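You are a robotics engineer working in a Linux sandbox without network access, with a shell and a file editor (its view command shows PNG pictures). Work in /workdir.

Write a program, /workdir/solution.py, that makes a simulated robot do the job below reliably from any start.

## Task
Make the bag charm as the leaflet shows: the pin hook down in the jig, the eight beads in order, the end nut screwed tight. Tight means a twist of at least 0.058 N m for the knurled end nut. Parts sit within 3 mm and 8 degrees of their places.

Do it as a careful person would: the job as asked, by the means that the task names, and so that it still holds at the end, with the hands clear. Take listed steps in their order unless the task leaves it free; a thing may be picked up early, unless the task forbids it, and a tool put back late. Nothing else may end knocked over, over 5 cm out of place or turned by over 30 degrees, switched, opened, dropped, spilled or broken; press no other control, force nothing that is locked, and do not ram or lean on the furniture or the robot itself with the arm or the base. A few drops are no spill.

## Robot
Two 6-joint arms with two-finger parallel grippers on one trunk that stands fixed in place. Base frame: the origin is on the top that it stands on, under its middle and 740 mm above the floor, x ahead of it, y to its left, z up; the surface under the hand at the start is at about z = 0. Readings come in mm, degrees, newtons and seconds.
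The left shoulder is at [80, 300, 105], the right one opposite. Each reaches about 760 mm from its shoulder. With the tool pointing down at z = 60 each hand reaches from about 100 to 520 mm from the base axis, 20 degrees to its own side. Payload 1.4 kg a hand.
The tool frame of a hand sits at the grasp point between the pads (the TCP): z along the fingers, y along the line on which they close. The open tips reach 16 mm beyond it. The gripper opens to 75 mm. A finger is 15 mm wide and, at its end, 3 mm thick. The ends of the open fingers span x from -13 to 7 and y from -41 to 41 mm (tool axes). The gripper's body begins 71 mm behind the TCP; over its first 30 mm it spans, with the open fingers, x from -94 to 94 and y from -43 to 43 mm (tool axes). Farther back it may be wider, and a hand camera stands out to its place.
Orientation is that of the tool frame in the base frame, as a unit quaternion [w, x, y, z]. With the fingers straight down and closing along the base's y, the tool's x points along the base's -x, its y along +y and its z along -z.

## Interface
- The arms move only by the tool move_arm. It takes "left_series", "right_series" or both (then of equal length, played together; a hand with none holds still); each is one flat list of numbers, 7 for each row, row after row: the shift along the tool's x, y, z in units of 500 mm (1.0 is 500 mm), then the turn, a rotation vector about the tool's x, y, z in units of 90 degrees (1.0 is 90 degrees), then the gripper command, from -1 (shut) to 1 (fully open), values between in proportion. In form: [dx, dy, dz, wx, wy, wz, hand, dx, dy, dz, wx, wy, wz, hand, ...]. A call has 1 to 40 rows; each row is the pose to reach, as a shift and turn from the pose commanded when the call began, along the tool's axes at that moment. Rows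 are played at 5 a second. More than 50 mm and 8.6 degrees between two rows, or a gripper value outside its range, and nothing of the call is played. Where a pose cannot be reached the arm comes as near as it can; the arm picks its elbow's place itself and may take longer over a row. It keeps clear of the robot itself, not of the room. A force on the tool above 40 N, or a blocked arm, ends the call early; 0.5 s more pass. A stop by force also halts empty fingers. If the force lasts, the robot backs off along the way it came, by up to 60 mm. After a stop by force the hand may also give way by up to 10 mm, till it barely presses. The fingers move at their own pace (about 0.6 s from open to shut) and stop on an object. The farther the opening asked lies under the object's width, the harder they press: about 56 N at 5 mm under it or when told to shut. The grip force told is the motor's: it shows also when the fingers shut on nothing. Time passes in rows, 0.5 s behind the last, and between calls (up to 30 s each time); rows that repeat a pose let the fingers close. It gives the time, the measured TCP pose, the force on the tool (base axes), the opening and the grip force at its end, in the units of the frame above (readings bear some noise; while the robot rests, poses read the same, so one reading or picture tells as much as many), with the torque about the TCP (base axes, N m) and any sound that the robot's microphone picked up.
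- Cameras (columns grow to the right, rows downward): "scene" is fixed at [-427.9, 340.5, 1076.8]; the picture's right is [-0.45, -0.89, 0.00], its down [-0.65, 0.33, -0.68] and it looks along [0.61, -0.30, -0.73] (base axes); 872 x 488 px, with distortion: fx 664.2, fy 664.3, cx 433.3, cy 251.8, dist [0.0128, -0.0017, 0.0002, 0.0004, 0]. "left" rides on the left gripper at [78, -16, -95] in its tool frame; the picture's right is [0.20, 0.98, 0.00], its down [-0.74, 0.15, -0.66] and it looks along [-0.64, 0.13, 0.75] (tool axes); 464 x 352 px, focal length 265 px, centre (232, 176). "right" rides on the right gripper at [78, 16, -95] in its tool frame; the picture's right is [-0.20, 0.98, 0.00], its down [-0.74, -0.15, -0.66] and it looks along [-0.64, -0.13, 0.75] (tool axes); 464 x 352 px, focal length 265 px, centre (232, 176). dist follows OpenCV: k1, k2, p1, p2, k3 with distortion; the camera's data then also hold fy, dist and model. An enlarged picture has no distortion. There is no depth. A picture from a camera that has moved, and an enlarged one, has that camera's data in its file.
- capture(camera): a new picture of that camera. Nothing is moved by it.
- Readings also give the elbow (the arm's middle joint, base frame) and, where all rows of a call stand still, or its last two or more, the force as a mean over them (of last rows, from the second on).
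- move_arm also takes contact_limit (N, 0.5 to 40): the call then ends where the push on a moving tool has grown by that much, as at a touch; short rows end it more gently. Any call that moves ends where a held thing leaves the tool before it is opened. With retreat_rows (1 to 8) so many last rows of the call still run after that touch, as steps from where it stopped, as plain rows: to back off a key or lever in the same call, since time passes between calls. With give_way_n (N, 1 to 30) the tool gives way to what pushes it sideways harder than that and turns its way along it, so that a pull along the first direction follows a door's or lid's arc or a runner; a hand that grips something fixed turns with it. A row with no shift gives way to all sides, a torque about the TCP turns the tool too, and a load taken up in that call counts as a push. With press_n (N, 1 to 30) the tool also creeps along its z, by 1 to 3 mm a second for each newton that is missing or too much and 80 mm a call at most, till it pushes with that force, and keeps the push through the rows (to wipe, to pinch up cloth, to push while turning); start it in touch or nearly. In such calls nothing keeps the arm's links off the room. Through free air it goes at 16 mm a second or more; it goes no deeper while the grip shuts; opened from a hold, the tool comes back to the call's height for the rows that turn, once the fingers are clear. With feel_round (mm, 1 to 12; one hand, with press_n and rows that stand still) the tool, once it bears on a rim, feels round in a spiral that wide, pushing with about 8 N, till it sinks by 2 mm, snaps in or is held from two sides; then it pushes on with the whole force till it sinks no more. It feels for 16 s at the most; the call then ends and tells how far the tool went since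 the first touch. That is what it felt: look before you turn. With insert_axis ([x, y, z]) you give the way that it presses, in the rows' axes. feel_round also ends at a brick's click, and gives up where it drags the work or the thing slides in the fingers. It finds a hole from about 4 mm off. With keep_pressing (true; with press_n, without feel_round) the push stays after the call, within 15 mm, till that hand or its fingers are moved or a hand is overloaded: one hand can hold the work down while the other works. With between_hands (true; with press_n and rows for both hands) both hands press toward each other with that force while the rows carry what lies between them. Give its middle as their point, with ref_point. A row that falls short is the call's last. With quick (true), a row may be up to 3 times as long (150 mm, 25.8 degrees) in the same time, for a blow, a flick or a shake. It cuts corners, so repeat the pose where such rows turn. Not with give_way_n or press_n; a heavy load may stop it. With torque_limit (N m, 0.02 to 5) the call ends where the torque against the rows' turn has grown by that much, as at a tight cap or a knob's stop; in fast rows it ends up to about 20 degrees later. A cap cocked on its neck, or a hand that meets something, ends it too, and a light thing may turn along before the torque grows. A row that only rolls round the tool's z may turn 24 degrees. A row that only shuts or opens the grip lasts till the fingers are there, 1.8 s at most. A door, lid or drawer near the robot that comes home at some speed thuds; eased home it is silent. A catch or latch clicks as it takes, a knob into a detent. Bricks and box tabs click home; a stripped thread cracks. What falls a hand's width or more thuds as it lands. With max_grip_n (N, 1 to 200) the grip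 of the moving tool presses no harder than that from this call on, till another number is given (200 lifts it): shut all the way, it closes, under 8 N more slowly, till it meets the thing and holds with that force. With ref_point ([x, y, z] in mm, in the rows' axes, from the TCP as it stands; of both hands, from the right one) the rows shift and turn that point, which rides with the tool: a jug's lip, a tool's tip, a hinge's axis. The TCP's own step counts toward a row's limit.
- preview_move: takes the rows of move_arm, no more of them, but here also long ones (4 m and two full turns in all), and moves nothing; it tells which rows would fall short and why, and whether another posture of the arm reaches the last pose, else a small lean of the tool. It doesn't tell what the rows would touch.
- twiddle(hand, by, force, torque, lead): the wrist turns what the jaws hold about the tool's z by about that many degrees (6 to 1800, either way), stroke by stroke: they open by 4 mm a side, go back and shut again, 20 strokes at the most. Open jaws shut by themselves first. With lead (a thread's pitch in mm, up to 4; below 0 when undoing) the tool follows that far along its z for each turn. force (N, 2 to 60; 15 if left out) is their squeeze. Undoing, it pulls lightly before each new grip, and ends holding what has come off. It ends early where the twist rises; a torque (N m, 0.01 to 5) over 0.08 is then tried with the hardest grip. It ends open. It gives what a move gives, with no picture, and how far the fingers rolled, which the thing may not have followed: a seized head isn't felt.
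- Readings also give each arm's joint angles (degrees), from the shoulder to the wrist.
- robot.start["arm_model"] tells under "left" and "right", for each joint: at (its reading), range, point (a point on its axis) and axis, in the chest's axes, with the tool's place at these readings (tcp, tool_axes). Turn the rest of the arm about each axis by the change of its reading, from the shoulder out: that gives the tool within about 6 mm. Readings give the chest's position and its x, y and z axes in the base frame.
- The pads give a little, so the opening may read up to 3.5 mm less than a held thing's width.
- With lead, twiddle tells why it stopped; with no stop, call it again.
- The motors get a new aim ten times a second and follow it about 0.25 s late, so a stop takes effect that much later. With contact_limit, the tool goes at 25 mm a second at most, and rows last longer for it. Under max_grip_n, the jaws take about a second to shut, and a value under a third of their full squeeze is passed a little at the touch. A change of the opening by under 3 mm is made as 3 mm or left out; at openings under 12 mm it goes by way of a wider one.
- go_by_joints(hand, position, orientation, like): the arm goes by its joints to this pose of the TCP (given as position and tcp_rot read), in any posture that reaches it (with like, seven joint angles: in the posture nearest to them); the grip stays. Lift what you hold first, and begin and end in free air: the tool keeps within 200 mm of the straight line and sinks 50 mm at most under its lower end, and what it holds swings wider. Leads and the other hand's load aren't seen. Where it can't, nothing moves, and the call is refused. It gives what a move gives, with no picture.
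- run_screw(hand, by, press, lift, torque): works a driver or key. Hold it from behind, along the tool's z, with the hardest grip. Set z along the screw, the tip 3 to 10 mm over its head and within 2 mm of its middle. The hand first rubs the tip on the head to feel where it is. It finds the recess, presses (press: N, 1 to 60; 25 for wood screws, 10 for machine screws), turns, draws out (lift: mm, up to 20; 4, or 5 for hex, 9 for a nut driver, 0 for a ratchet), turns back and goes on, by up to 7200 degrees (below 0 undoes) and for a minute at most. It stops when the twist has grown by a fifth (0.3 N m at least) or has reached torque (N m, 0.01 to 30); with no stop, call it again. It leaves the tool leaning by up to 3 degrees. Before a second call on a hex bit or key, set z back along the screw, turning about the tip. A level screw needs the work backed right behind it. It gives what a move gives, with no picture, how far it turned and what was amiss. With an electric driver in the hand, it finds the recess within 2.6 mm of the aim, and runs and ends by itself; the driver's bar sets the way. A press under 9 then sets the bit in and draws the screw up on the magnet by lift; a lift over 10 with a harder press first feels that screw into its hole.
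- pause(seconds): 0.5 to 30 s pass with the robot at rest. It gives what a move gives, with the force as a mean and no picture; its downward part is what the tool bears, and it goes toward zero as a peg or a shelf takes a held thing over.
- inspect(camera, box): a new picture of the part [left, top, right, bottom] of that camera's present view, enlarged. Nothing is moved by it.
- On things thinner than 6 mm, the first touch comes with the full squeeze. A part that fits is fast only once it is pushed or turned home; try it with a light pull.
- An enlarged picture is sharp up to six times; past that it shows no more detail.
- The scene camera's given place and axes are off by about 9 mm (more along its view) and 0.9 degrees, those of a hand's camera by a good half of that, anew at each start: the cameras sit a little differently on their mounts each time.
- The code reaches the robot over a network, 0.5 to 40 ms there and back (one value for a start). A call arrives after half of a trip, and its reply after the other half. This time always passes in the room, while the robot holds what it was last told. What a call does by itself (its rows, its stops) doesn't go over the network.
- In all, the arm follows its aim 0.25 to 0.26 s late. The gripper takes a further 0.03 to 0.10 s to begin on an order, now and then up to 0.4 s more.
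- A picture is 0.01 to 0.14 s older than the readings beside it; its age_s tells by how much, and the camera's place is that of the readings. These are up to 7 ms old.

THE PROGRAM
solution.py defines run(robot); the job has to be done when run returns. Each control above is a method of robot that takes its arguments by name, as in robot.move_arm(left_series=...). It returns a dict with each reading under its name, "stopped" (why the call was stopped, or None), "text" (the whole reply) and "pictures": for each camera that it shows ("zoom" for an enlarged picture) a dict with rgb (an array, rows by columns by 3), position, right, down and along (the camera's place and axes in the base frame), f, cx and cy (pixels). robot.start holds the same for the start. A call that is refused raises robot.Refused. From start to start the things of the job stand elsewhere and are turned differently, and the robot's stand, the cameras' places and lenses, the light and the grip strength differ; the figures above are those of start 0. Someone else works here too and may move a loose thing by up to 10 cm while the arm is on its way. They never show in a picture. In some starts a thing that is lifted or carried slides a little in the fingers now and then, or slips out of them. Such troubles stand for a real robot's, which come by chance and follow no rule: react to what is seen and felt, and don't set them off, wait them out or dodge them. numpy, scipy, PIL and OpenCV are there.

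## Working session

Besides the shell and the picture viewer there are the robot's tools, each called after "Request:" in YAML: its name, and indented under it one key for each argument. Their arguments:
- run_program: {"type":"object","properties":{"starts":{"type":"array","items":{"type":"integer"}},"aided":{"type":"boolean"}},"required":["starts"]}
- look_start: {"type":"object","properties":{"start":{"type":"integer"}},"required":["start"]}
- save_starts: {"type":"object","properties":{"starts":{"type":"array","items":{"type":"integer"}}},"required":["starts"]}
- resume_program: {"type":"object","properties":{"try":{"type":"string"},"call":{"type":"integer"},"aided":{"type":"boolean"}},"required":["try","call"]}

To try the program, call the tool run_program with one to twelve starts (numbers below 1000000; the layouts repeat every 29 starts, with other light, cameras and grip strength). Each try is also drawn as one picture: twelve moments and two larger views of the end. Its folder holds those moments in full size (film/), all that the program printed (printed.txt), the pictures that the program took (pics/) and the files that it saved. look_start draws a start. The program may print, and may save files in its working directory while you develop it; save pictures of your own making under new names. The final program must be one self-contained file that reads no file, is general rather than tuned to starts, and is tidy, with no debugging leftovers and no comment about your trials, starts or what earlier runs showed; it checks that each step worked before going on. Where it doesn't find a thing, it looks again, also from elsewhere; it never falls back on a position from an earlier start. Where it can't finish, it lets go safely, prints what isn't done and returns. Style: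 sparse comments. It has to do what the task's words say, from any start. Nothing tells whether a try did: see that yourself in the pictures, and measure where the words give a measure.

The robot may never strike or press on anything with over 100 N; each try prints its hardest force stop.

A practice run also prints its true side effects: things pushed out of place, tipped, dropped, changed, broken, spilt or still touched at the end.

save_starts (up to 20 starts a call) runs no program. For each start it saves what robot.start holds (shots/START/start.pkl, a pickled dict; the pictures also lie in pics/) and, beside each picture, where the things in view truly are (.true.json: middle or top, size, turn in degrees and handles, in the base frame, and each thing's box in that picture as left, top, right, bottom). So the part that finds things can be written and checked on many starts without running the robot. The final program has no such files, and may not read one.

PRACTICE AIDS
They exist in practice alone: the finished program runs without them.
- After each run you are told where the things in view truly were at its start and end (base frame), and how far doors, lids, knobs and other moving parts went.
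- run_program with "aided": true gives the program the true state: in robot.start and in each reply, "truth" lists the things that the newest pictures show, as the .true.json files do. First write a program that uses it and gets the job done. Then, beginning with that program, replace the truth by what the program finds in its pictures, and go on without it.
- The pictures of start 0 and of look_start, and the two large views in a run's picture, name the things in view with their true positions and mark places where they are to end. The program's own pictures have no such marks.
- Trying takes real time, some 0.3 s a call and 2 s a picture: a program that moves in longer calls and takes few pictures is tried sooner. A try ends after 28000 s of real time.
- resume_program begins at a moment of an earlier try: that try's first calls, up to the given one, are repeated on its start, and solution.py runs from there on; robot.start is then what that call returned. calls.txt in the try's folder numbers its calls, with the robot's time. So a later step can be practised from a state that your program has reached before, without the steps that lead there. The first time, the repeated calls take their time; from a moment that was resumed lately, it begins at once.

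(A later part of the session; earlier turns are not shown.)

```bash
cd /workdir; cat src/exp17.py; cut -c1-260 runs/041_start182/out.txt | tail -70
```

```text
_getattr2=Proxy.__getattr__
def ga(self,name):
    f=_getattr2(self,name)
    if name!='preview_move': return f
    def call(**k):
        r=f(**k); fr=sys._getframe(1).f_locals
        say('PREVIEW',list(k)[0][:5],len(fr['lead']),len(fr['vias']),(fr['joints'][2%len(fr['joints'])]/DEG).round(0),r['text'][:300].replace('hand would fall short:','').replace('another posture of the arm reaches the last pose','AP'))
        return r
    return call
Proxy.__getattr__=ga
def experiment(b):
    take_stock(b)
    part=locate(b,NUT); restage(b,part)
 125 c207 PREVIEW right 28 3 [130. -10. 142.  61.   5. -23.] right  row 14, 15, 16, 17, 18, 19, 20, 21, 22, 23, 24, 25, 26, 27, 28, 29, 30, 31, 32 (row 14: the arm would meet the robot's body; short by 39.0 mm and 242.0 degrees; AP)
 125 c207    permitted(grasp(right hp[ 1.  0. 14.] axis[ 0.26  0.   -0.97] open31) ([-1.05 -0.87  1.93  1.4  -0.01  0.01],[ 2.37 -0.42  2.28  1.4   0.14 -0.28],[ 2.37  0.1   2.18  1.35  0.14 -0.28])) -> False
 126 c208 PREVIEW right 28 3 [139. -15. 145.  61.   7. -34.] right  row 14, 15, 16, 17, 18, 19, 20, 21, 22, 23, 24, 25, 26, 27, 28, 29, 30, 31, 32 (row 14: the arm would meet the robot's body; short by 39.0 mm and 242.0 degrees; no clear posture reaches the la
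 126 c208    permitted(grasp(right hp[ 1.  0. 14.] axis[ 0.26  0.   -0.97] open31) ([-1.05 -0.87  1.93  1.4  -0.01  0.01],[ 2.37 -0.42  2.28  1.4   0.14 -0.28],[ 2.37  0.1   2.18  1.35  0.14 -0.28])) -> False
 126 c209 PREVIEW right 28 3 [129. -24. 148.  59.   1. -35.] right  row 14, 15, 16, 17, 18, 19, 20, 21, 22, 23, 24, 25, 26, 27, 28, 29, 30, 31, 32 (row 14: the arm would meet the robot's body; short by 39.0 mm and 242.0 degrees; AP)
 126 c209    permitted(grasp(right hp[ 0.2  0.  12.5] axis[ 0.09  0.   -1.  ] open31) ([-1.05 -0.87  1.93  1.4  -0.01  0.01],[ 2.37 -0.42  2.28  1.4   0.14 -0.28],[ 2.37  0.1   2.18  1.35  0.14 -0.28])) -> False
 127 c210 PREVIEW right 28 3 [129. -24. 148.  59.   1. -35.] right  row 14, 15, 16, 17, 18, 19, 20, 21, 22, 23, 24, 25, 26, 27, 28, 29, 30, 31, 32 (row 14: the arm would meet the robot's body; short by 39.0 mm and 242.0 degrees; AP)
 127 c210    permitted(grasp(right hp[ 1.  0. 14.] axis[ 0.09  0.   -1.  ] open31) ([-1.05 -0.87  1.93  1.4  -0.01  0.01],[ 2.37 -0.42  2.28  1.4   0.14 -0.28],[ 2.37  0.1   2.18  1.35  0.14 -0.28])) -> False
 127 c211 PREVIEW right 28 3 [121. -34. 151.  59.  -5. -43.] right  row 14, 15, 16, 17, 18, 19, 20, 21, 22, 23, 24, 25, 26, 27, 28, 29, 30, 31, 32 (row 14: the arm would meet the robot's body; short by 39.0 mm and 242.0 degrees; no clear posture reaches the la
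 127 c211    permitted(grasp(right hp[ 1.  0. 14.] axis[-0.09  0.   -1.  ] open31) ([-1.05 -0.87  1.93  1.4  -0.01  0.01],[ 2.37 -0.42  2.28  1.4   0.14 -0.28],[ 2.37  0.1   2.18  1.35  0.14 -0.28])) -> False
 128 c212 PREVIEW right 28 3 [121. -34. 151.  59.  -5. -43.] right  row 14, 15, 16, 17, 18, 19, 20, 21, 22, 23, 24, 25, 26, 27, 28, 29, 30, 31, 32 (row 14: the arm would meet the robot's body; short by 39.0 mm and 242.0 degrees; AP)
 128 c212    permitted(grasp(right hp[ 1.4  0.  14.8] axis[-0.09  0.   -1.  ] open31) ([-1.05 -0.87  1.93  1.4  -0.01  0.01],[ 2.37 -0.42  2.28  1.4   0.14 -0.28],[ 2.37  0.1   2.18  1.35  0.14 -0.28])) -> False
 128 c213 PREVIEW right 28 3 [125. -29. 149.  59.  -1. -39.] right  row 14, 15, 16, 17, 18, 19, 20, 21, 22, 23, 24, 25, 26, 27, 28, 29, 30, 31, 32 (row 14: the arm would meet the robot's body; short by 39.0 mm and 242.0 degrees; AP)
 128 c213    permitted(grasp(right hp[ 1.  0. 14.] axis[ 0.  0. -1.] open31) ([-1.05 -0.87  1.93  1.4  -0.01  0.01],[ 2.37 -0.42  2.28  1.4   0.14 -0.28],[ 2.37  0.1   2.18  1.35  0.14 -0.28])) -> False
 129 c214 PREVIEW right 28 3 [125. -29. 149.  59.  -1. -39.] right  row 14, 15, 16, 17, 18, 19, 20, 21, 22, 23, 24, 25, 26, 27, 28, 29, 30, 31, 32 (row 14: the arm would meet the robot's body; short by 39.0 mm and 242.0 degrees; AP)
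 129 c214    permitted(grasp(right hp[ 1.4  0.  14.8] axis[ 0.  0. -1.] open31) ([-1.05 -0.87  1.93  1.4  -0.01  0.01],[ 2.37 -0.42  2.28  1.4   0.14 -0.28],[ 2.37  0.1   2.18  1.35  0.14 -0.28])) -> False
 129 c215 PREVIEW right 28 3 [141.  -9. 144.  61.  10. -31.] right  row 14, 15, 16, 17, 18, 19, 20, 21, 22, 23, 24, 25, 26, 27, 28, 29, 30, 31, 32 (row 14: the arm would meet the robot's body; short by 39.0 mm and 242.0 degrees; no clear posture reaches the la
 129 c215    permitted(grasp(right hp[-1.5  0.  12.5] axis[ 0.34  0.   -0.94] open31) ([-1.05 -0.87  1.93  1.4  -0.01  0.01],[ 2.37 -0.42  2.28  1.4   0.14 -0.28],[ 2.37  0.1   2.18  1.35  0.14 -0.28])) -> False
 129 c216 PREVIEW right 28 3 [141. -10. 144.  62.  10. -31.] right  row 14, 15, 16, 17, 18, 19, 20, 21, 22, 23, 24, 25, 26, 27, 28, 29, 30, 31, 32 (row 14: the arm would meet the robot's body; short by 39.0 mm and 242.0 degrees; no clear posture reaches the la
 129 c216    permitted(grasp(right hp[-1.5  0.  14. ] axis[ 0.34  0.   -0.94] open31) ([-1.05 -0.87  1.93  1.4  -0.01  0.01],[ 2.37 -0.42  2.28  1.4   0.14 -0.28],[ 2.37  0.1   2.18  1.35  0.14 -0.28])) -> False
 130 c217 PREVIEW right 28 3 [128. -31. 150.  60.  -1. -46.] right  row 14, 15, 16, 17, 18, 19, 20, 21, 22, 23, 24, 25, 26, 27, 28, 29, 30, 31, 32 (row 14: the arm would meet the robot's body; short by 39.0 mm and 242.0 degrees; no clear posture reaches the la
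 130 c217    permitted(grasp(right hp[ 1.  0. 14.] axis[ 0.  0. -1.] open31) ([-1.05 -0.87  1.93  1.4  -0.01  0.01],[ 2.37 -0.42  2.28  1.4   0.14 -0.28],[ 2.37  0.1   2.18  1.35  0.14 -0.28])) -> False
 130 c218 PREVIEW right 28 3 [128. -31. 150.  60.  -1. -46.] right  row 14, 15, 16, 17, 18, 19, 20, 21, 22, 23, 24, 25, 26, 27, 28, 29, 30, 31, 32 (row 14: the arm would meet the robot's body; short by 39.0 mm and 242.0 degrees; no clear posture reaches the la
 130 c218    permitted(grasp(right hp[ 1.4  0.  14.8] axis[ 0.  0. -1.] open31) ([-1.05 -0.87  1.93  1.4  -0.01  0.01],[ 2.37 -0.42  2.28  1.4   0.14 -0.28],[ 2.37  0.1   2.18  1.35  0.14 -0.28])) -> False
 131 c219 PREVIEW right 28 3 [140. -23. 149.  60.   6. -44.] right  row 14, 15, 16, 17, 18, 19, 20, 21, 22, 23, 24, 25, 26, 27, 28, 29, 30, 31, 32 (row 14: the arm would meet the robot's body; short by 39.0 mm and 242.0 degrees; no clear posture reaches the la
 131 c219    permitted(grasp(right hp[ 1.  0. 14.] axis[ 0.17  0.   -0.98] open31) ([-1.05 -0.87  1.93  1.4  -0.01  0.01],[ 2.37 -0.42  2.28  1.4   0.14 -0.28],[ 2.37  0.1   2.18  1.35  0.14 -0.28])) -> False
 131 c220 PREVIEW right 28 3 [140. -23. 149.  61.   6. -44.] right  row 14, 15, 16, 17, 18, 19, 20, 21, 22, 23, 24, 25, 26, 27, 28, 29, 30, 31, 32 (row 14: the arm would meet the robot's body; short by 39.0 mm and 242.0 degrees; no clear posture reaches the la
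 131 c220    permitted(grasp(right hp[ 1.4  0.  14.8] axis[ 0.17  0.   -0.98] open31) ([-1.05 -0.87  1.93  1.4  -0.01  0.01],[ 2.37 -0.42  2.28  1.4   0.14 -0.28],[ 2.37  0.1   2.18  1.35  0.14 -0.28])) -> False
 131 c220   plan(nut@[  23.2 -197.5    7.6] z[-0.  0.  1.]) -> grasp(right hp[-1.5  0.  11. ] axis[ 0.57  0.   -0.82] open31)
 146 c222    refit(nut@[  23.2 -197.5    7.6] z[-0.  0.  1.] (v1)) -> None
 148 c225       go right [  14.1 -189.5   29.8] err [ 0.3 -0.   0.4] F [-2.2, 1.0, 0.3] open 31.4
 148 c226    refit(nut@[  25.3 -197.4    7.6] z[-0.  0.  1.] (v1,v2)) -> None
 150 c229       go right [  20.5 -194.2   18.1] err [ 0.7 -0.6  0.4] F [-4.7, 4.5, 6.9] open 31.3
 151 c230       shut right 25 -> 14.3
 152 c231    TEXT move_arm right hand out of reach, approached as far as the arm can: row 3 (row 3: the arm would meet the robot's body; short by 11.0 mm and 0.0 degrees)
 152 c231      AT [('left', [161.0, 460.3, 191.4], [0.112, -0.508, 0.852, 0.056]), ('right', [18.6, -197.2, 32.3], [0.097, 0.91, -0.294, 0.275])]
 152 c231   take(grasp(right hp[-1.5  0.  11. ] axis[ 0.57  0.   -0.82] open31) None) TROUBLE the arm did not get to a pose
 152 c231  restage(nut@[  23.2 -197.5    7.6] z[-0.  0.  1.]) TROUBLE the arm did not get to a pose
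 152 c231 Traceback (most recent call last):
  File "solution.py", line 3030, in run
    try: globals().get('experiment',finish)(b)
         ~~~~~~~~~~~~~~~~~~~~~~~~~~~~~~~~~~^^^
  File "solution.py", line 3046, in experiment
    part=locate(b,NUT); restage(b,part)
                        ~~~~~~~^^^^^^^^
  File "solution.py", line 2944, in traced
    try: r = fn(*a, **k); say(pad + head, '->', brief(r)); return r
             ~~^^^^^^^^^
  File "solution.py", line 2596, in restage
    take(bench, grasp, board)
    ~~~~^^^^^^^^^^^^^^^^^^^^^
  File "solution.py", line 2944, in traced
    try: r = fn(*a, **k); say(pad + head, '->', brief(r)); return r
             ~~^^^^^^^^^
  File "solution.py", line 2247, in take
    arm.shift(lift_from(arm, p))
    ~~~~~~~~~^^^^^^^^^^^^^^^^^^^
  File "solution.py", line 400, in shift
    self.line(p + by, turn(swing) @ R, step)
    ~~~~~~~~~^^^^^^^^^^^^^^^^^^^^^^^^^^^^^^^
  File "solution.py", line 396, in line
    self.play(self.pace(joints, step))
    ~~~~~~~~~^^^^^^^^^^^^^^^^^^^^^^^^^
  File "solution.py", line 2955, in logged_play
    why = _play(self, joints, *a, **k); p, R = self.read_pose()
  File "solution.py", line 360, in play
    raise Trouble(why or "the arm did not get to a pose")
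<run_path>.Trouble: the arm did not get to a pose

 152 c231 END rss 165.092 cpu 42.726184583
```

```bash
cd /workdir; cat src/arm.py src/world.py
```

```text
# -------------------------------------------------------------------- arms

def picture_axes(picture):
    axes = np.array([picture["right"], picture["down"], picture["along"]], float).T
    return Rotation.from_matrix(axes).as_matrix()


class Arm:
    """One arm with its camera. Joint angles are the motors'; poses are true ones, by the calibration."""

    # joint offsets, sag per N m, camera shift and turn, shift and tilt of the arm's foot, wrist play
    USUAL = np.r_[np.array([0, 0.4, 0, 0, 0, 0, 0, 0.03, 0.08, 0.2, 0.6, 0]) * DEG, np.zeros(6), 2.7, 0, 0,
                  np.array([0, -0.9, 0.3]) * DEG]
    SPREAD = np.r_[np.array([1, 0.7, 0.7, 2.8, 1.8, 3, 0.001, 0.06, 0.1, 0.4, 0.6, 0.3]) * DEG, 3.5, 3.5, 9.0,
                   [0.5 * DEG] * 3, 3.5, 3.0, 3.0, np.array([0.35, 0.4, 0.2]) * DEG]

    def __init__(self, robot, side):
        self.robot, self.side = robot, side
        self.errors = self.USUAL.copy()
        self.reading = robot.start
        self.aim = self.read_pose()
        self.grip, self.load, self.refused = self.opening, np.zeros((0, 4)), []
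        picture = robot.start["pictures"][side]
        p, R = self.aim
        self.mount = R.T @ (picture["position"] - p), R.T @ picture_axes(picture)

    @property
    def opening(self):
        return self.reading[self.side + "_opening"]

    def read_pose(self):
        w, *xyz = self.reading[self.side + "_tcp_rot"]
        return np.array(self.reading[self.side + "_position"]), Rotation.from_quat(xyz + [w]).as_matrix()

    @property
    def joints(self):
        return ik(self.side, *self.read_pose())[0]

    @property
    def aimed_joints(self):
        return ik(self.side, *self.aim)[0]

    @property
    def pose(self):
        return self.pose_at(self.joints)

    @property
    def aimed_pose(self):
        return self.pose_at(self.aimed_joints)

    def joint_error(self, q, errors):
        load = gravity_load(self.side, q)
        return errors[:6] + errors[6:12] * load + np.eye(6)[4] * errors[23] * np.tanh(load / 0.1)

    def foot(self, errors):
        place, tilt = shoulder(self.side) * [1, 1, 0], turn([*errors[21:23], 0])
        return place + errors[18:21] + 235 * errors[3] * X - tilt @ place, tilt

    def links(self, q, errors=None):
        errors = self.errors if errors is None else errors
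        points, R = chain(self.side, q + self.joint_error(q, errors))
        shift, tilt = self.foot(errors)
        return shift + points @ tilt.T, tilt @ R

    def pose_at(self, q, errors=None):
        points, R = self.links(q, errors)
        return points[..., 4, :], R

    def reach(self, p, R):
        """Joint angles for a pose, and the room that the motors have left there in degrees."""
        shift, tilt = self.foot(self.errors)
        bent, room = ik(self.side, (p - shift) @ tilt, tilt.T @ R)
        q = bent - self.joint_error(bent - self.joint_error(bent - self.errors[:6], self.errors), self.errors)
        return q, np.minimum(joint_room(q), room + 3)

    def spheres(self, q, opening):
        return arm_spheres(*self.links(q), np.r_[hand_spheres(self.side, opening), self.load])

    def camera_in_tool(self, errors=None):
        errors = self.errors if errors is None else errors
        return self.mount[0] + self.mount[1] @ errors[12:15], self.mount[1] @ turn(errors[15:18])

    def camera_pose(self, q, errors=None):
        p, R = self.pose_at(q, errors)
        shift, axes = self.camera_in_tool(errors)
        return p + R @ shift, R @ axes

    def picture_joints(self, picture):
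        R = picture_axes(picture) @ self.mount[1].T
        return ik(self.side, picture["position"] - R @ self.mount[0], R)[0]

    def rows(self, joints, grip):
        (p, R), (points, axes) = self.aim, fk(self.side, joints)
        rows = np.c_[(points - p) @ R / 500, rotvec(R.T @ axes) / (np.pi / 2),
                     np.full(len(joints), np.clip(grip / 37.5 - 1, -1, 1))]
        return {self.side + "_series": rows.ravel().tolist()}

    def may_pass(self, joints, grip, vias=()):
        """Whether the robot's own guard lets the arm take all of these joint angles, coming by way of the vias."""
        corners = [self.aimed_joints, *vias, joints[0]]
        lead = np.concatenate([np.linspace(a, b, 30 // (len(vias) + 1)) for a, b in zip(corners, corners[1:])])
        text = self.robot.preview_move(**self.rows(np.r_[lead, joints], grip))["text"]
        short = re.search(r"fall short: row ([\d, ]+)", text)
        return not short or int(short[1].split(",")[-1]) <= len(lead)

    def play(self, joints, grip=None, **options):
        """Plays joint angles as rows."""
        self.grip = self.grip if grip is None else grip
        for first in range(0, len(joints), 40):
            part = joints[first:first + 40]
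            self.reading = self.robot.move_arm(**self.rows(part, self.grip), **options)
            self.aim, why, text = fk(self.side, part[-1]), self.reading["stopped"], self.reading["text"]
            if why or (self.strayed(2.5) and "out of reach" in text):
                self.refused.append(part[-1])
                self.aim = self.read_pose()
                raise Trouble(why or "the arm did not get to a pose")

    def strayed(self, by):
        p, R = self.read_pose()
        return norm(p - self.aim[0]) + 150 * norm(rotvec(R.T @ self.aim[1])) > by

    def pace(self, joints, step):
        """Rows along a finely sampled way: even steps, eased at both ends."""
        points, axes = fk(self.side, joints)
        turns = norm(rotvec(np.swapaxes(axes[:-1], 1, 2) @ axes[1:]))
        cost = np.maximum(norm(np.diff(points, axis=0)) / step, turns / min(7.5 * DEG, step * 0.5 * DEG))
        cost = np.r_[0, np.cumsum(cost + 1e-9)]
        count = int(np.ceil(cost[-1])) + 1
        speed = np.ones(count)
        speed[[0, -1]] = 0.5
        at = np.cumsum(speed) / speed.sum() * cost[-1]
        return np.stack([np.interp(at, cost, j) for j in joints.T], 1)

    def follow(self, corners, step, grip):
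        corners = [self.aimed_joints] + list(corners)
        fine = np.concatenate([np.linspace(a, b, 40) for a, b in zip(corners, corners[1:])])
        self.play(self.pace(fine, step), grip)
        if self.strayed(10):
            self.aim = self.read_pose()

    def way_to(self, p, R):
        """The joint angles along a straight way of the aim; None if it leaves the arm's reach."""
        p0, R0 = self.aimed_pose
        share = np.linspace(0, 1, 30)[:, None]
        joints, room = self.reach(p0 + share * (p - p0), R0 @ turn(share * rotvec(R0.T @ R)))
        return None if room.min() < min(0, room[0] - 0.5) else joints

    def line(self, p, R, step=12.0):
        joints = self.way_to(p, R)
        if joints is None:
            raise Trouble("a pose is out of reach")
        self.play(self.pace(joints, step))

    def shift(self, by, swing=(0, 0, 0), step=12.0):
        p, R = self.aimed_pose
        self.line(p + by, turn(swing) @ R, step)

    def back_off(self, by):
        """Draws the hand back along its fingers, or as nearly so as the joints and the robot's guard allow."""
        p, R = self.aimed_pose
        for length, slant in itertools.product((by, by / 2), (0, 0.4, -0.4, 1, -1, 2.5)):
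            way = length * unit(slant * np.sign(R[2, 0]) * R[:, 0] - R[:, 2])
            joints = self.way_to(p + way, R)
            if way[2] > -1 and joints is not None and self.may_pass(joints[4::5], self.grip):
                return self.shift(way)

    def go(self, p, R, tolerance=0.7, tries=3, step=12.0):
        """Moves straight until the pose that is read is the given one."""
        start = self.aimed_pose
        for _ in range(tries):
            self.shift(p - self.pose[0], rotvec(R @ self.pose[1].T), step)
            if self.strayed(30) or "leant on" in self.reading["text"]:
                self.refused.append(self.aimed_joints)
                self.line(*start)
                raise Trouble("the arm is blocked")
            if norm(p - self.pose[0]) < tolerance:
                return

    def set_grip(self, opening, **options):
        self.play(np.array([self.aimed_joints] * 2), opening, **options)

    def twist(self, count):
        """The torque on the tool about the vertical, as a mean of so many readings."""
        readings = [self.reading] + [self.robot.pause(seconds=0.5) for _ in range(count - 1)]
        return np.mean([reading[self.side + "_torque"][2] for reading in readings])


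# --------------------------------------------------------------- obstacles

LEAFLET_WIDTH, LEAFLET_LENGTH, LEAFLET_LEAN = 420.0, 297.0, 27 * DEG
# the camera mast and the arms' feet, as rods with a radius
POSTS = [(0 * UP, 44 * UP, 48), (0 * UP, np.array([-90.0, 0, 700]), 36)]
POSTS += [(shoulder(side) * [1, 1, 0], shoulder(side), 48) for side in SIDE]


def hand_spheres(side, opening):
    """The gripper as rows of x, y, z and radius in the tool's axes."""
    finger = [(14.4, (-3.5, 0.5, 4.4), 1.6), (10, (-7, -1, 4.6), 1.9), (5, (-11.5, -3.5, 4.6), 2.2),
              (-1, (-16, -6, 4.3), 2.6), (-8, (-20, -8, 3.5), 3.5), (-17, (-23, -10, 2), 6),
              (-30, (-30, -15, 0), 9), (-48, (-44, -23, -2), 13), (-64, (-84, -63, -33, -3), 13)]
    rows = [(x, s * (opening / 2 + r), z, r) for z, xs, r in finger for x in xs for s in (-1, 1)]
    rows += [(x, y, -86, 19) for x in (-77, -55, -33, -11) for y in (-26, 0, 26)]
    rows += [(-44, 0, -120, 34), (-44, 0, -166, 42), (85, -17 * SIDE[side], -104, 17),
             (50, -11 * SIDE[side], -110, 11), (15, -7 * SIDE[side], -115, 11)]
    return np.array(rows, float)


def arm_spheres(points, R, hand):
    """Centres and radii of spheres that cover an arm: the hand's, those of the wrist's motor, and ten on the links."""
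    upper, fore, wrist = np.moveaxis(np.diff(points[..., :4, None, :], axis=-3), -3, 0)
    outward = unit(np.cross(wrist, np.cross(upper, fore)))
    centres = [points[..., 4:, :] + hand[:, :3] @ np.swapaxes(R, -1, -2),
               points[..., 3:4, :] + np.array([[42], [72]]) * outward - 0.05 * wrist]
    radii = [hand[:, 3], [34, 34]]
    for link, shares, radius in ((2, (0, 0.5), 44), (1, (0, 0.2, 0.4, 0.6, 0.8), 44), (0, (0.3, 0.55, 0.8), 38)):
        a, b = points[..., link:link + 1, :], points[..., link + 1:link + 2, :]
        centres.append(a + np.array(shares)[:, None] * (b - a))
        radii.append([radius] * len(shares))
    return np.concatenate(centres, -2), np.concatenate(radii)


def to_box(points, centre, yaw, half):
    d = np.abs((points - centre) @ spin(2, yaw)) - half
    return norm(np.maximum(d, 0)) + np.minimum(d.max(-1), 0)


def to_rod(points, a, b, radius):
    along = np.clip((points - a) @ (b - a) / max((b - a) @ (b - a), 1e-9), 0, 1)
    return norm(points - a - along[..., None] * (b - a)) - radius


def to_feet(points, plate=20.0):
    plates = [to_box(points, shoulder(side) * [1, 1, 0], 0.0, np.array([37, 102, plate])) for side in SIDE]
    return np.min(plates + [to_rod(points, *post) for post in POSTS], 0)


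def to_leaflet(points, foot, yaw):
    """The leaflet's lower edge runs along its x through foot; it leans back toward its y."""
    x, y, z = np.moveaxis((points - foot) @ spin(2, yaw), -1, 0)
    d = np.stack([z * np.sin(LEAFLET_LEAN) - y * np.cos(LEAFLET_LEAN), np.abs(x) - LEAFLET_WIDTH / 2,
                  z - LEAFLET_LENGTH * np.cos(LEAFLET_LEAN)], -1)
    return norm(np.maximum(d, 0)) + np.minimum(d.max(-1), 0)


def find_path(start, goal, clearance, margin):
    """Joint-space corners of a short way that keeps the margin, except near its ends; None if there is none."""
    ends = clearance(np.array([start, goal])) - 1.0

    def clear(a, b):
        q = np.linspace(a, b, int(np.abs(b - a).sum() / (3 * DEG)) + 2)
        allowed = np.minimum(ends[0] + 150 * np.abs(q - start).max(1), ends[1] + 150 * np.abs(q - goal).max(1))
        return np.all(clearance(q) >= np.minimum(margin, allowed))

    def raised(q, by):
        return np.clip(q + by * np.array([0, -1.0, 0.2, 0.3, 0, 0]), [-9, -1.2, 0.6, -1.4, -9, -9], [9, 9, 2.9, 1.4, 9, 9])

    ways = [[]]
    for by in np.array([6, 12, 20, 30, 45]) * DEG:
        ways += [[raised((start + goal) / 2, by)], [raised(start, by), raised(goal, by)]]
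    rng = np.random.default_rng(0)
    for spread in np.linspace(10, 45, 300) * DEG:
        vias = np.array([start, goal]) + rng.normal(0, spread, (2, 6)) * [0.6, 1, 1, 1, 0.6, 0.6]
        vias = raised(vias, spread)
        if joint_room(vias).min() > 5:
            ways += [list(vias[:1]), list(vias[1:]), list(vias)]
    for vias in ways:
        path = [start] + vias + [goal]
        if all(clear(a, b) for a, b in zip(path, path[1:])):
            return path
    return None
```

```bash
cd /workdir; cat src/job.py | head -380
```

```text
# ---------------------------------------------------------------- handling

GRIP = 25
SLOT = Raised(JIG, -JIG_TOP)


def refit(bench, part, views):
    """Corrects a resting part's pose by the close-ups taken on the way to it."""
    kind, view = part.kind, views[-1]
    poses = [(part.p, spin(2, yaw * DEG) @ part.R) for yaw in (np.arange(-9, 10, 1.5) if kind is PIN else [0])]
    fit = search(view, kind.shape, poses, (12 if kind is PIN else 8) / len(views), [4, 4, 4, 0.03, 0.03, 0.03])
    if fit is None or fit.score < 0.2:
        raise Trouble(f"the {kind.name} part is not where it was")
    if unit(view.eye - fit.p)[2] < 0.3 and kind is not PIN:
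        part.p = Fit(views[-1:], kind.shape, (fit.p, part.R), [8, 8, 8, 0.01, 0.01, 0.02]).p
    elif len(views) == 1 and kind is not PIN:
        part.p, part.R = settle(bench, view, kind, fit.pose)
    else:
        fit = Fit(views, kind.shape, fit.pose, [2, 2, 0.4, 0.01, 0.01, 0.02], prior=part.pose)
        part.p, part.R = fit.p, fit.R if kind is PIN else part.R


def pull_off(bench, grasp, board, p, R):
    """Twists a held bead off its peg under a steady pull while the other hand, at this pose, holds the board down."""
    arm, helper, (place, axes) = grasp.arm, bench.other(grasp.arm), grasp.held()
    swings = spin(2, np.arange(-5, 6) * 7 * DEG) @ axes
    q, room = arm.reach(*grasp.tool(place + 8 * UP, swings))
    spans = ndimage.label((room > 2) & (bench.clearance(arm, q, grasp.opening, [helper, board]) > 0) | (np.arange(11) == 5))[0]
    span = np.flatnonzero(spans == spans[5])
    try:
        bench.travel(helper, helper.reach(p - 90 * R[:, 2], R)[0], 12.0, grip=0)
        helper.go(p, R, tries=2)
        helper.shift(-21 * UP, step=4.0)
        arm.set_grip(0, max_grip_n=200)
        for rise in np.arange(14, 44, 1.5):
            arm.line(*grasp.tool(place + rise * UP, axes), step=3.0)
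            arm.play(arm.reach(*grasp.tool(place + rise * UP, swings[np.r_[span[span > 5], span[::-1], span[span <= 5]]]))[0])
            check_held(grasp)
            if rise > 17 and not arm.strayed(4.5):
                return
        raise Trouble("the bead does not come off its peg")
    except Trouble:
        arm.shift((place - grasp.held()[0] + 3 * UP) * UP, step=3.0)
        release(bench, grasp, (place, axes))
        raise
    finally:
        helper.shift(21 * UP)
        helper.back_off(90)


def take(bench, grasp, board=None):
    """Picks a part up; from a board's peg if that board is given."""
    arm, part, prop = grasp.arm, grasp.part, board and propping(bench, grasp, board)
    p, R = grasp.tool(*part.pose)
    bench.travel(arm, arm.reach(p - LIFT * R[:, 2], R)[0], grip=grasp.opening)
    views = []
    for back in (15, 0):
        views.append(bench.close_up(arm, *((part.at(15), 50) if part.kind is PIN else (part.p, 24))))
        refit(bench, part, views)
        p, R = grasp.tool(*part.pose)
        arm.go(p - back * R[:, 2], R)
    arm.set_grip(0, max_grip_n=GRIP)
    if not grasp.holds():
        arm.set_grip(grasp.opening)
        arm.back_off(RETREAT)
        raise Trouble(f"the fingers did not shut on the {part.kind.name} part")
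    grasp.note(*part.pose)
    grasp.home, bench.grasp = arm.pose, grasp
    bench.remove(part)
    if prop:
        pull_off(bench, grasp, board, *prop[1:])
    arm.shift(lift_from(arm, p))
    check_held(grasp)


def check_held(grasp):
    if not grasp.holds():
        raise Trouble(f"the {grasp.part.kind.name} part is not in the fingers")


def release(bench, grasp, pose):
    arm, part = grasp.arm, grasp.part
    arm.set_grip(grasp.width + 10)
    arm.load, (part.p, part.R) = arm.load[:0], pose
    bench.remove(part)
    bench.add(part)
    arm.back_off(RETREAT)


def carry(bench, grasp, goal):
    """Takes the held part to the first place of its goal; gives the axes and the last place."""
    found = goal(grasp)
    if found is None:
        raise Trouble(f"the {grasp.part.kind.name} part sits badly in the fingers")
    _, R, first, last = found
    way = first - grasp.held()[0]
    if norm(way[:2]) < 20 and way[2] > 0:
        grasp.arm.shift(way[2] * UP)
    bench.travel(grasp.arm, grasp.arm.reach(*grasp.tool(first, R))[0], 15.0)
    check_held(grasp)
    return R, last


def put_down(bench, grasp, goal):
    R, place = carry(bench, grasp, goal)
    grasp.bring(place, R, tries=2)
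    release(bench, grasp, (place, R))
    bench.grasp = None


def watches(bench, arm, target):
    eye, axes = arm.camera_pose(arm.joints)
    return (norm(target - eye) < 460 and angle_between(target - eye, axes[:, 2]) < 35 * DEG
            and bench.sight(eye, target, [bench.other(arm)], bench.charm(), 12.0) > 0.05)


def anchored_view(bench, camera, middle, radius, shape, pose):
    """A close-up, slid so that a thing at rest shows where it is known to be; None if that is not seen."""
    view = bench.close_up(camera, middle, radius)
    spread = [8, 8, 3, 0.003, 0.003, 0.003] if shape is SLOT else [8, 8, 0.1, 0.003, 0.003, 0.02]
    for reach in (4.5, 10):
        fit = search(view, shape, [pose], reach, spread, axes_along(unit(pose[0] - view.eye)), grain=0.3)
        if fit and fit.score > 0.48:
            break
    if fit is None or fit.score < 0.25 or (shape is SLOT and fit.one_sided > 0.87):
        return None
    view.slide(pose[0] - fit.p)
    return view


def spot_held(view, grasp, shape, guesses, swung=True):
    """Fits the held part near one of these poses; it may have slid and swung between the pads."""
    p, R = grasp.arm.pose
    pads = p + 12 * R[:, 2]
    for reach, swings in ((7, [0]), (12, np.arange(-32, 33, 8) if swung else [0])):
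        turns = [turn(swing * DEG * R[:, 1]) for swing in swings]
        poses = [(pads + swing @ (place - pads), swing @ axes) for swing in turns for place, axes in guesses]
        fit = search(view, shape, poses, reach, [5, 5, 5] + [0.08 if swung else 0.03] * 3, grain=0.3, count=4)
        if fit and fit.score > 0.45:
            break
    return fit if fit and fit.score > 0.27 else None


def asideness(way, rays):
    return np.max([np.abs(np.sin(bearing(way) - bearing(ray))) for ray in rays] or [0], 0)


def measure(bench, grasp, middle, radius, anchor):
    """Sees the held part beside an anchor at rest in two views that agree, and notes its pose."""
    arm, observer, kind = grasp.arm, bench.other(grasp.arm), grasp.part.kind
    shape, pose, closing = SHANK if kind is PIN else kind.shape, grasp.held(), arm.pose[1][:, 1]
    sights, tried = [], []

    def merit(way):
        aside = asideness(way, [ray for _, _, ray in sights[:1]])
        behind_finger = np.maximum(np.abs(way @ closing) - 0.7, 0) * (kind is not PIN)
        repeated = sum(np.maximum(way @ other - 0.85, 0) for other in tried)
        return 3 * np.minimum(aside, 0.85) - 2 * np.abs(way[:, 2] - 0.3) - 8 * (behind_finger + repeated)

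    check_held(grasp)
    for attempt in range(7):
        camera = observer if attempt else arm
        if attempt > 1:
            bench.look(middle, merit, (190, 240, 300, 370, 440), bench.charm(), 12.0)
        elif attempt and not watches(bench, observer, middle):
            continue
        tried.append(unit(camera.camera_pose(camera.joints)[0] - middle))
        view = anchored_view(bench, camera, middle, radius, *anchor)
        fit = view and spot_held(view, grasp, shape, [pose] + [grasp.held()] * bool(sights), kind is PIN or not sights)
        if not fit or (kind is not PIN and fit.shown < 0.4 and attempt < 4):
            continue
        ray = unit(view.eye - fit.p)
        sights.append((view, fit, ray))
        pose = (fit if kind is PIN else max((fit for _, fit, _ in sights), key=lambda fit: fit.evidence)).pose
        for other_view, other_fit, other_ray in sights[:-1]:
            normal = np.cross(ray, other_ray)
            skew, apart = abs((fit.p - other_fit.p) @ unit(normal)), asideness(ray, [other_ray]) if attempt < 4 else norm(normal)
            if apart > 0.5 and skew < (3.0 if kind is PIN else 1.5) + 0.5 * max(attempt - 2, 0):
                views, p = [other_view, view], meeting_point([other_view.eye, view.eye], [other_ray, ray])
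                pose = Fit(views, shape, (p, pose[1]), [2, 2, 2, 0.03, 0.03, 0.03], reach=0.9).pose
                pose = (pose[0], rolled(views, pose).R) if kind is PIN else pose
                grasp.note(*pose)
                return pose
    raise Trouble(f"the held {kind.name} part was not seen from two sides")


def beside_pin(bench, grasp):
    """Whether a camera shows the pin running past the held bead and not into it."""
    kind, (p, R) = grasp.part.kind, grasp.held()
    below = rod(-kind.height / 2 - 22, -kind.height / 2 - 2, 0.5)
    for arm in bench.arms.values():
        if arm is grasp.arm or watches(bench, arm, p):
            view = bench.close_up(arm, p - 10 * UP, 36)
            bead = spot_held(view, grasp, kind.shape, [(p, R)])
            wire = bead and search(view, below, [(bead.p, bench.pin.R)], 16, [5, 5, 5, 0.03, 0.03, 0.03], grain=0.3)
            if wire and wire.score > 0.5 and abs((wire.p - bead.p) @ unit(np.cross(UP, view.eye - p))) > 6:
                return True
    return False


def squared(kind, held, R):
    """The axes that a held part is to take: R, or for a round one the nearest with that axis."""
    if kind.square or kind is PIN:
        return R
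    return turn(np.cross(held[:, 2], R[:, 2])) @ held


def align(bench, grasp, goal, place, R, *what):
    """Brings the held part to a pose beside an anchor, by sight; gives its axes."""
    kind, off = grasp.part.kind, np.inf
    for attempt in range(7):
        R = squared(kind, grasp.held()[1], R)
        if norm(rotvec(R @ grasp.held()[1].T)) > 12 * DEG:
            R = carry(bench, grasp, goal)[0]
        grasp.bring(place, R)
        p, axes = measure(bench, grasp, *what)
        off = norm(across(p - place, R[:, 2])) + 0.25 * norm(rotvec(axes @ squared(kind, axes, R).T)) / DEG
        if off < 1.0 + 0.2 * attempt and abs((p - place) @ R[:, 2]) < 2:
            return squared(kind, axes, R)
    raise Trouble(f"the {kind.name} part stays {off:.1f} mm off its line")


def lower(grasp, places, R, step=3.0):
    """Takes the held part down through the places; tells whether nothing was in its way."""
    for place in places:
        grasp.bring(place, R, step=step, tries=1)
        if (grasp.held()[0] - place)[2] > 3.5:
            return False
    return True


def sweep(grasp, centre, yaw):
    """Turns the hand about the vertical through centre."""
    start = bearing((grasp.arm.aimed_pose[1] @ grasp.R)[:, 0])
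    angle = wrap(yaw - start)
    yaws = start + np.linspace(0, angle, int(abs(angle) / (8 * DEG)) + 2)
    grasp.arm.play(grasp.arm.reach(*grasp.tool(centre, spin(2, yaws)))[0])


# --------------------------------------------------------------- the charm

def charm_anchor(bench, height, depth):
    """The charm's shape from depth under a height upward, and its pose about that height."""
    pin, low = bench.pin, height - depth
    shapes = [Stack(levels)] if (levels := bench.levels(low)) else []
    if bench.charm()[-1].kind is not NUT:
        low = max(low, bench.stack_top())
        shapes += [Raised(POINT, PIN_TIP)] + [rod(low, PIN_TIP - 10, 0.5)] * bool(low < PIN_TIP - 12)
    return Raised(Group(*shapes), -height), (pin.at(height), pin.R)


def anchor_under(bench, kind, place):
    """The shape and pose of what shows of the charm just under a part at this place."""
    pin, middle = bench.pin, (place - bench.pin.p)[2]
    top = middle - kind.height / 2
    levels = [(shape, z) for shape, z in bench.levels(top - 24) if z < top]
    return Raised(Stack(levels + [(kind.shape, middle)], len(levels)), -top), (pin.at(top), pin.R)


def confirm(bench, part, least=0.25):
    """Whether a part shows in its place on the charm."""
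    kind, tried = part.kind, []
    middle, shape = (part.p + 15 * UP, SHANK) if kind is PIN else (part.p, kind.shape)
    anchor = anchor_under(bench, kind, part.p) if len(bench.charm()) > 2 else (SLOT, seat_of(bench, PIN))
    for arm in [*bench.arms.values(), None, None]:
        if arm is None:
            arm = bench.look(middle, lambda way: slanting(tried)(way) - 2 * way[:, 2], (240, 300), bench.charm(), 15.0)
        elif not watches(bench, arm, middle):
            continue
        tried.append(unit(arm.camera_pose(arm.joints)[0] - middle))
        view = anchored_view(bench, arm, middle, 36, *anchor)
        poses = upright_poses(kind, part.p) if kind.square else [part.pose]
        fit = view and search(view, shape, poses, 3, [1, 1, 0.1, 0.02, 0.02, 0.04], axes_along(tried[-1]), grain=0.3)
        if fit and fit.score > least and norm(fit.p - part.p) < (3.5 if kind is NUT else 2):
            return fit
    return None


def gauged_view(bench, arm, middle, radius):
    """A close-up whose camera is placed and turned by one of the jig; None if the jig does not show."""
    p, R = seat_of(bench, PIN)
    gauge = anchored_view(bench, arm, p - 12 * UP, 60, SLOT, (p, R))
    if gauge is None:
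        return None
    jig = Fit([gauge], SLOT, (p, R), [3, 3, 3, 0.03, 0.03, 0.03])
    view, swing = bench.close_up(arm, middle, radius), R @ jig.R.T
    view.slide(p + swing @ (gauge.eye - jig.p) - view.eye)
    view.axes = swing @ view.axes
    return view


def charm_views(bench, middle, radius):
    """Yields gauged close-ups of the charm from across the slot, each from another side."""
    slot, tried = bench.jig[1][:, 0], []

    def merit(way):
        return 3 * np.minimum(asideness(way, [slot]), 0.85) + slanting(tried)(way) - way[:, 2]

    for _ in range(4):
        arm = bench.look(bench.pin.at(55), merit, (300, 370), bench.charm(), 15.0, either=bool(tried))
        tried.append(unit(arm.camera_pose(arm.joints)[0] - bench.pin.p))
        view = gauged_view(bench, arm, middle, radius)
        if view:
            yield view


def stance(bench, allowed=1.8):
    """The pose of the pin, which can lean along the slot; None if it does not show.

    A tip that is farther off than allowed is looked at twice.
    """
    pin, shape, views = bench.pin, charm_anchor(bench, 0.0, 0.0)[0], []
    leans = turn(np.arange(-24, 25, 1.5)[:, None] * DEG * bench.jig[1][:, 1])
    poses = [(pin.p + 19 * (lean[:, 2] - UP), lean @ pin.R) for lean in leans]
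    for view in charm_views(bench, pin.at(70), 88):
        fit = search(view, shape, poses, 2, [1, 0.3, 0.4, 0.0003, 0.1, 0.02], bench.jig[1], grain=0.7, others=views)
        if fit and fit.score > 0.25:
            if views or norm((fit.p + PIN_TIP * fit.R[:, 2] - pin.p)[:2]) < allowed:
                return fit.pose
            views.append(view)
    return None


def nudge(bench, grasp, anchor, pose, wanted):
    """Takes hold of a part of the charm that has this pose and sets it to the wanted one."""
    arm, (p, R) = grasp.arm, grasp.tool(*pose)
    bench.travel(arm, arm.reach(p - 30 * R[:, 2], R)[0], 12.0, grip=grasp.opening)
    arm.go(p, R, step=6.0)
    view = anchored_view(bench, arm, pose[0], 30, *anchor)
    error = arm.camera_pose(arm.joints)[0] - view.eye if view else 0
    grasp.bring(pose[0] + error, pose[1])
    arm.set_grip(0, max_grip_n=GRIP)
    grasp.bring(wanted[0] + error, wanted[1], step=3.0, tries=2)
    arm.set_grip(grasp.opening)
    arm.back_off(RETREAT)


def square_up(bench, cube):
    """Turns the cube on the charm square to the jig, less what tightening will turn it."""
    wanted, allowed = (bench.jig[1], 4.0) if bench.tight else (bench.jig[1] @ spin(2, 2.5 * DEG), 2.5)
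    shape = Stack([(part.kind.shape, (part.p - cube.p)[2]) for part in bench.charm() if part.p[2] >= cube.p[2]], 1)
    for attempt in range(4):
        fits = (search(view, shape, upright_poses(cube.kind, cube.p), 4, [2, 2, 0.4, 0.01, 0.01, 0.2], grain=0.3)
                for view in charm_views(bench, cube.p, 25))
        fit = next((fit for fit in fits if fit and fit.score > 0.25), None)
        if fit is None:
            raise Trouble("the cube does not show on the charm")
        off = wrap(bearing(fit.R[:, 0]) - bearing(wanted[:, 0]), np.pi / 2)
        cube.R = spin(2, off) @ wanted
        grasp = abs(off) > (allowed + 0.5 * attempt) * DEG and plan(bench, cube, lambda grasp: (slant_merit(grasp),))
        if not grasp:
            return
        bench.tight = bench.tight and abs(off) < 9 * DEG    # the nut may turn back with the cube
        nudge(bench, grasp, (shape, cube.pose), cube.pose, (cube.p, wanted))
    raise Trouble("the cube does not stay square")


def straighten(bench):
    """Stands the pin upright if it leans, and squares the cube on it."""
    pin, top = bench.pin, bench.charm()[-1]
    part = top if top.kind is NUT else pin
    height = (top.p - pin.p)[2] if top.kind is NUT else max(PIN_TIP - 12, bench.stack_top() + 8.5)
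    for allowed in (1.8, 2.0, 2.3, 2.6):
        pose = stance(bench, allowed)
        if pose is None:
            raise Trouble("the pin does not show in the jig")
        p, R = pose
        if norm((p + PIN_TIP * R[:, 2] - pin.p)[:2]) < allowed:
            cube = next((part for part in bench.charm() if part.kind.square), None)
            return cube and square_up(bench, cube)
        grasp, yaws = crown_grasp(bench, part, pin.at(height))
        crown = np.r_[p[:2], JIG_TOP] + height * R[:, 2]
        grasp.opening, upright = 36.0, spin(2, yaws[len(yaws) // 2])
        anchor = charm_anchor(bench, height, 35)[0], (crown, R)
        nudge(bench, grasp, anchor, (crown, axes_along(R[:, 2]) @ upright), (pin.at(height), upright))
    raise Trouble("the pin leans in the jig")
```

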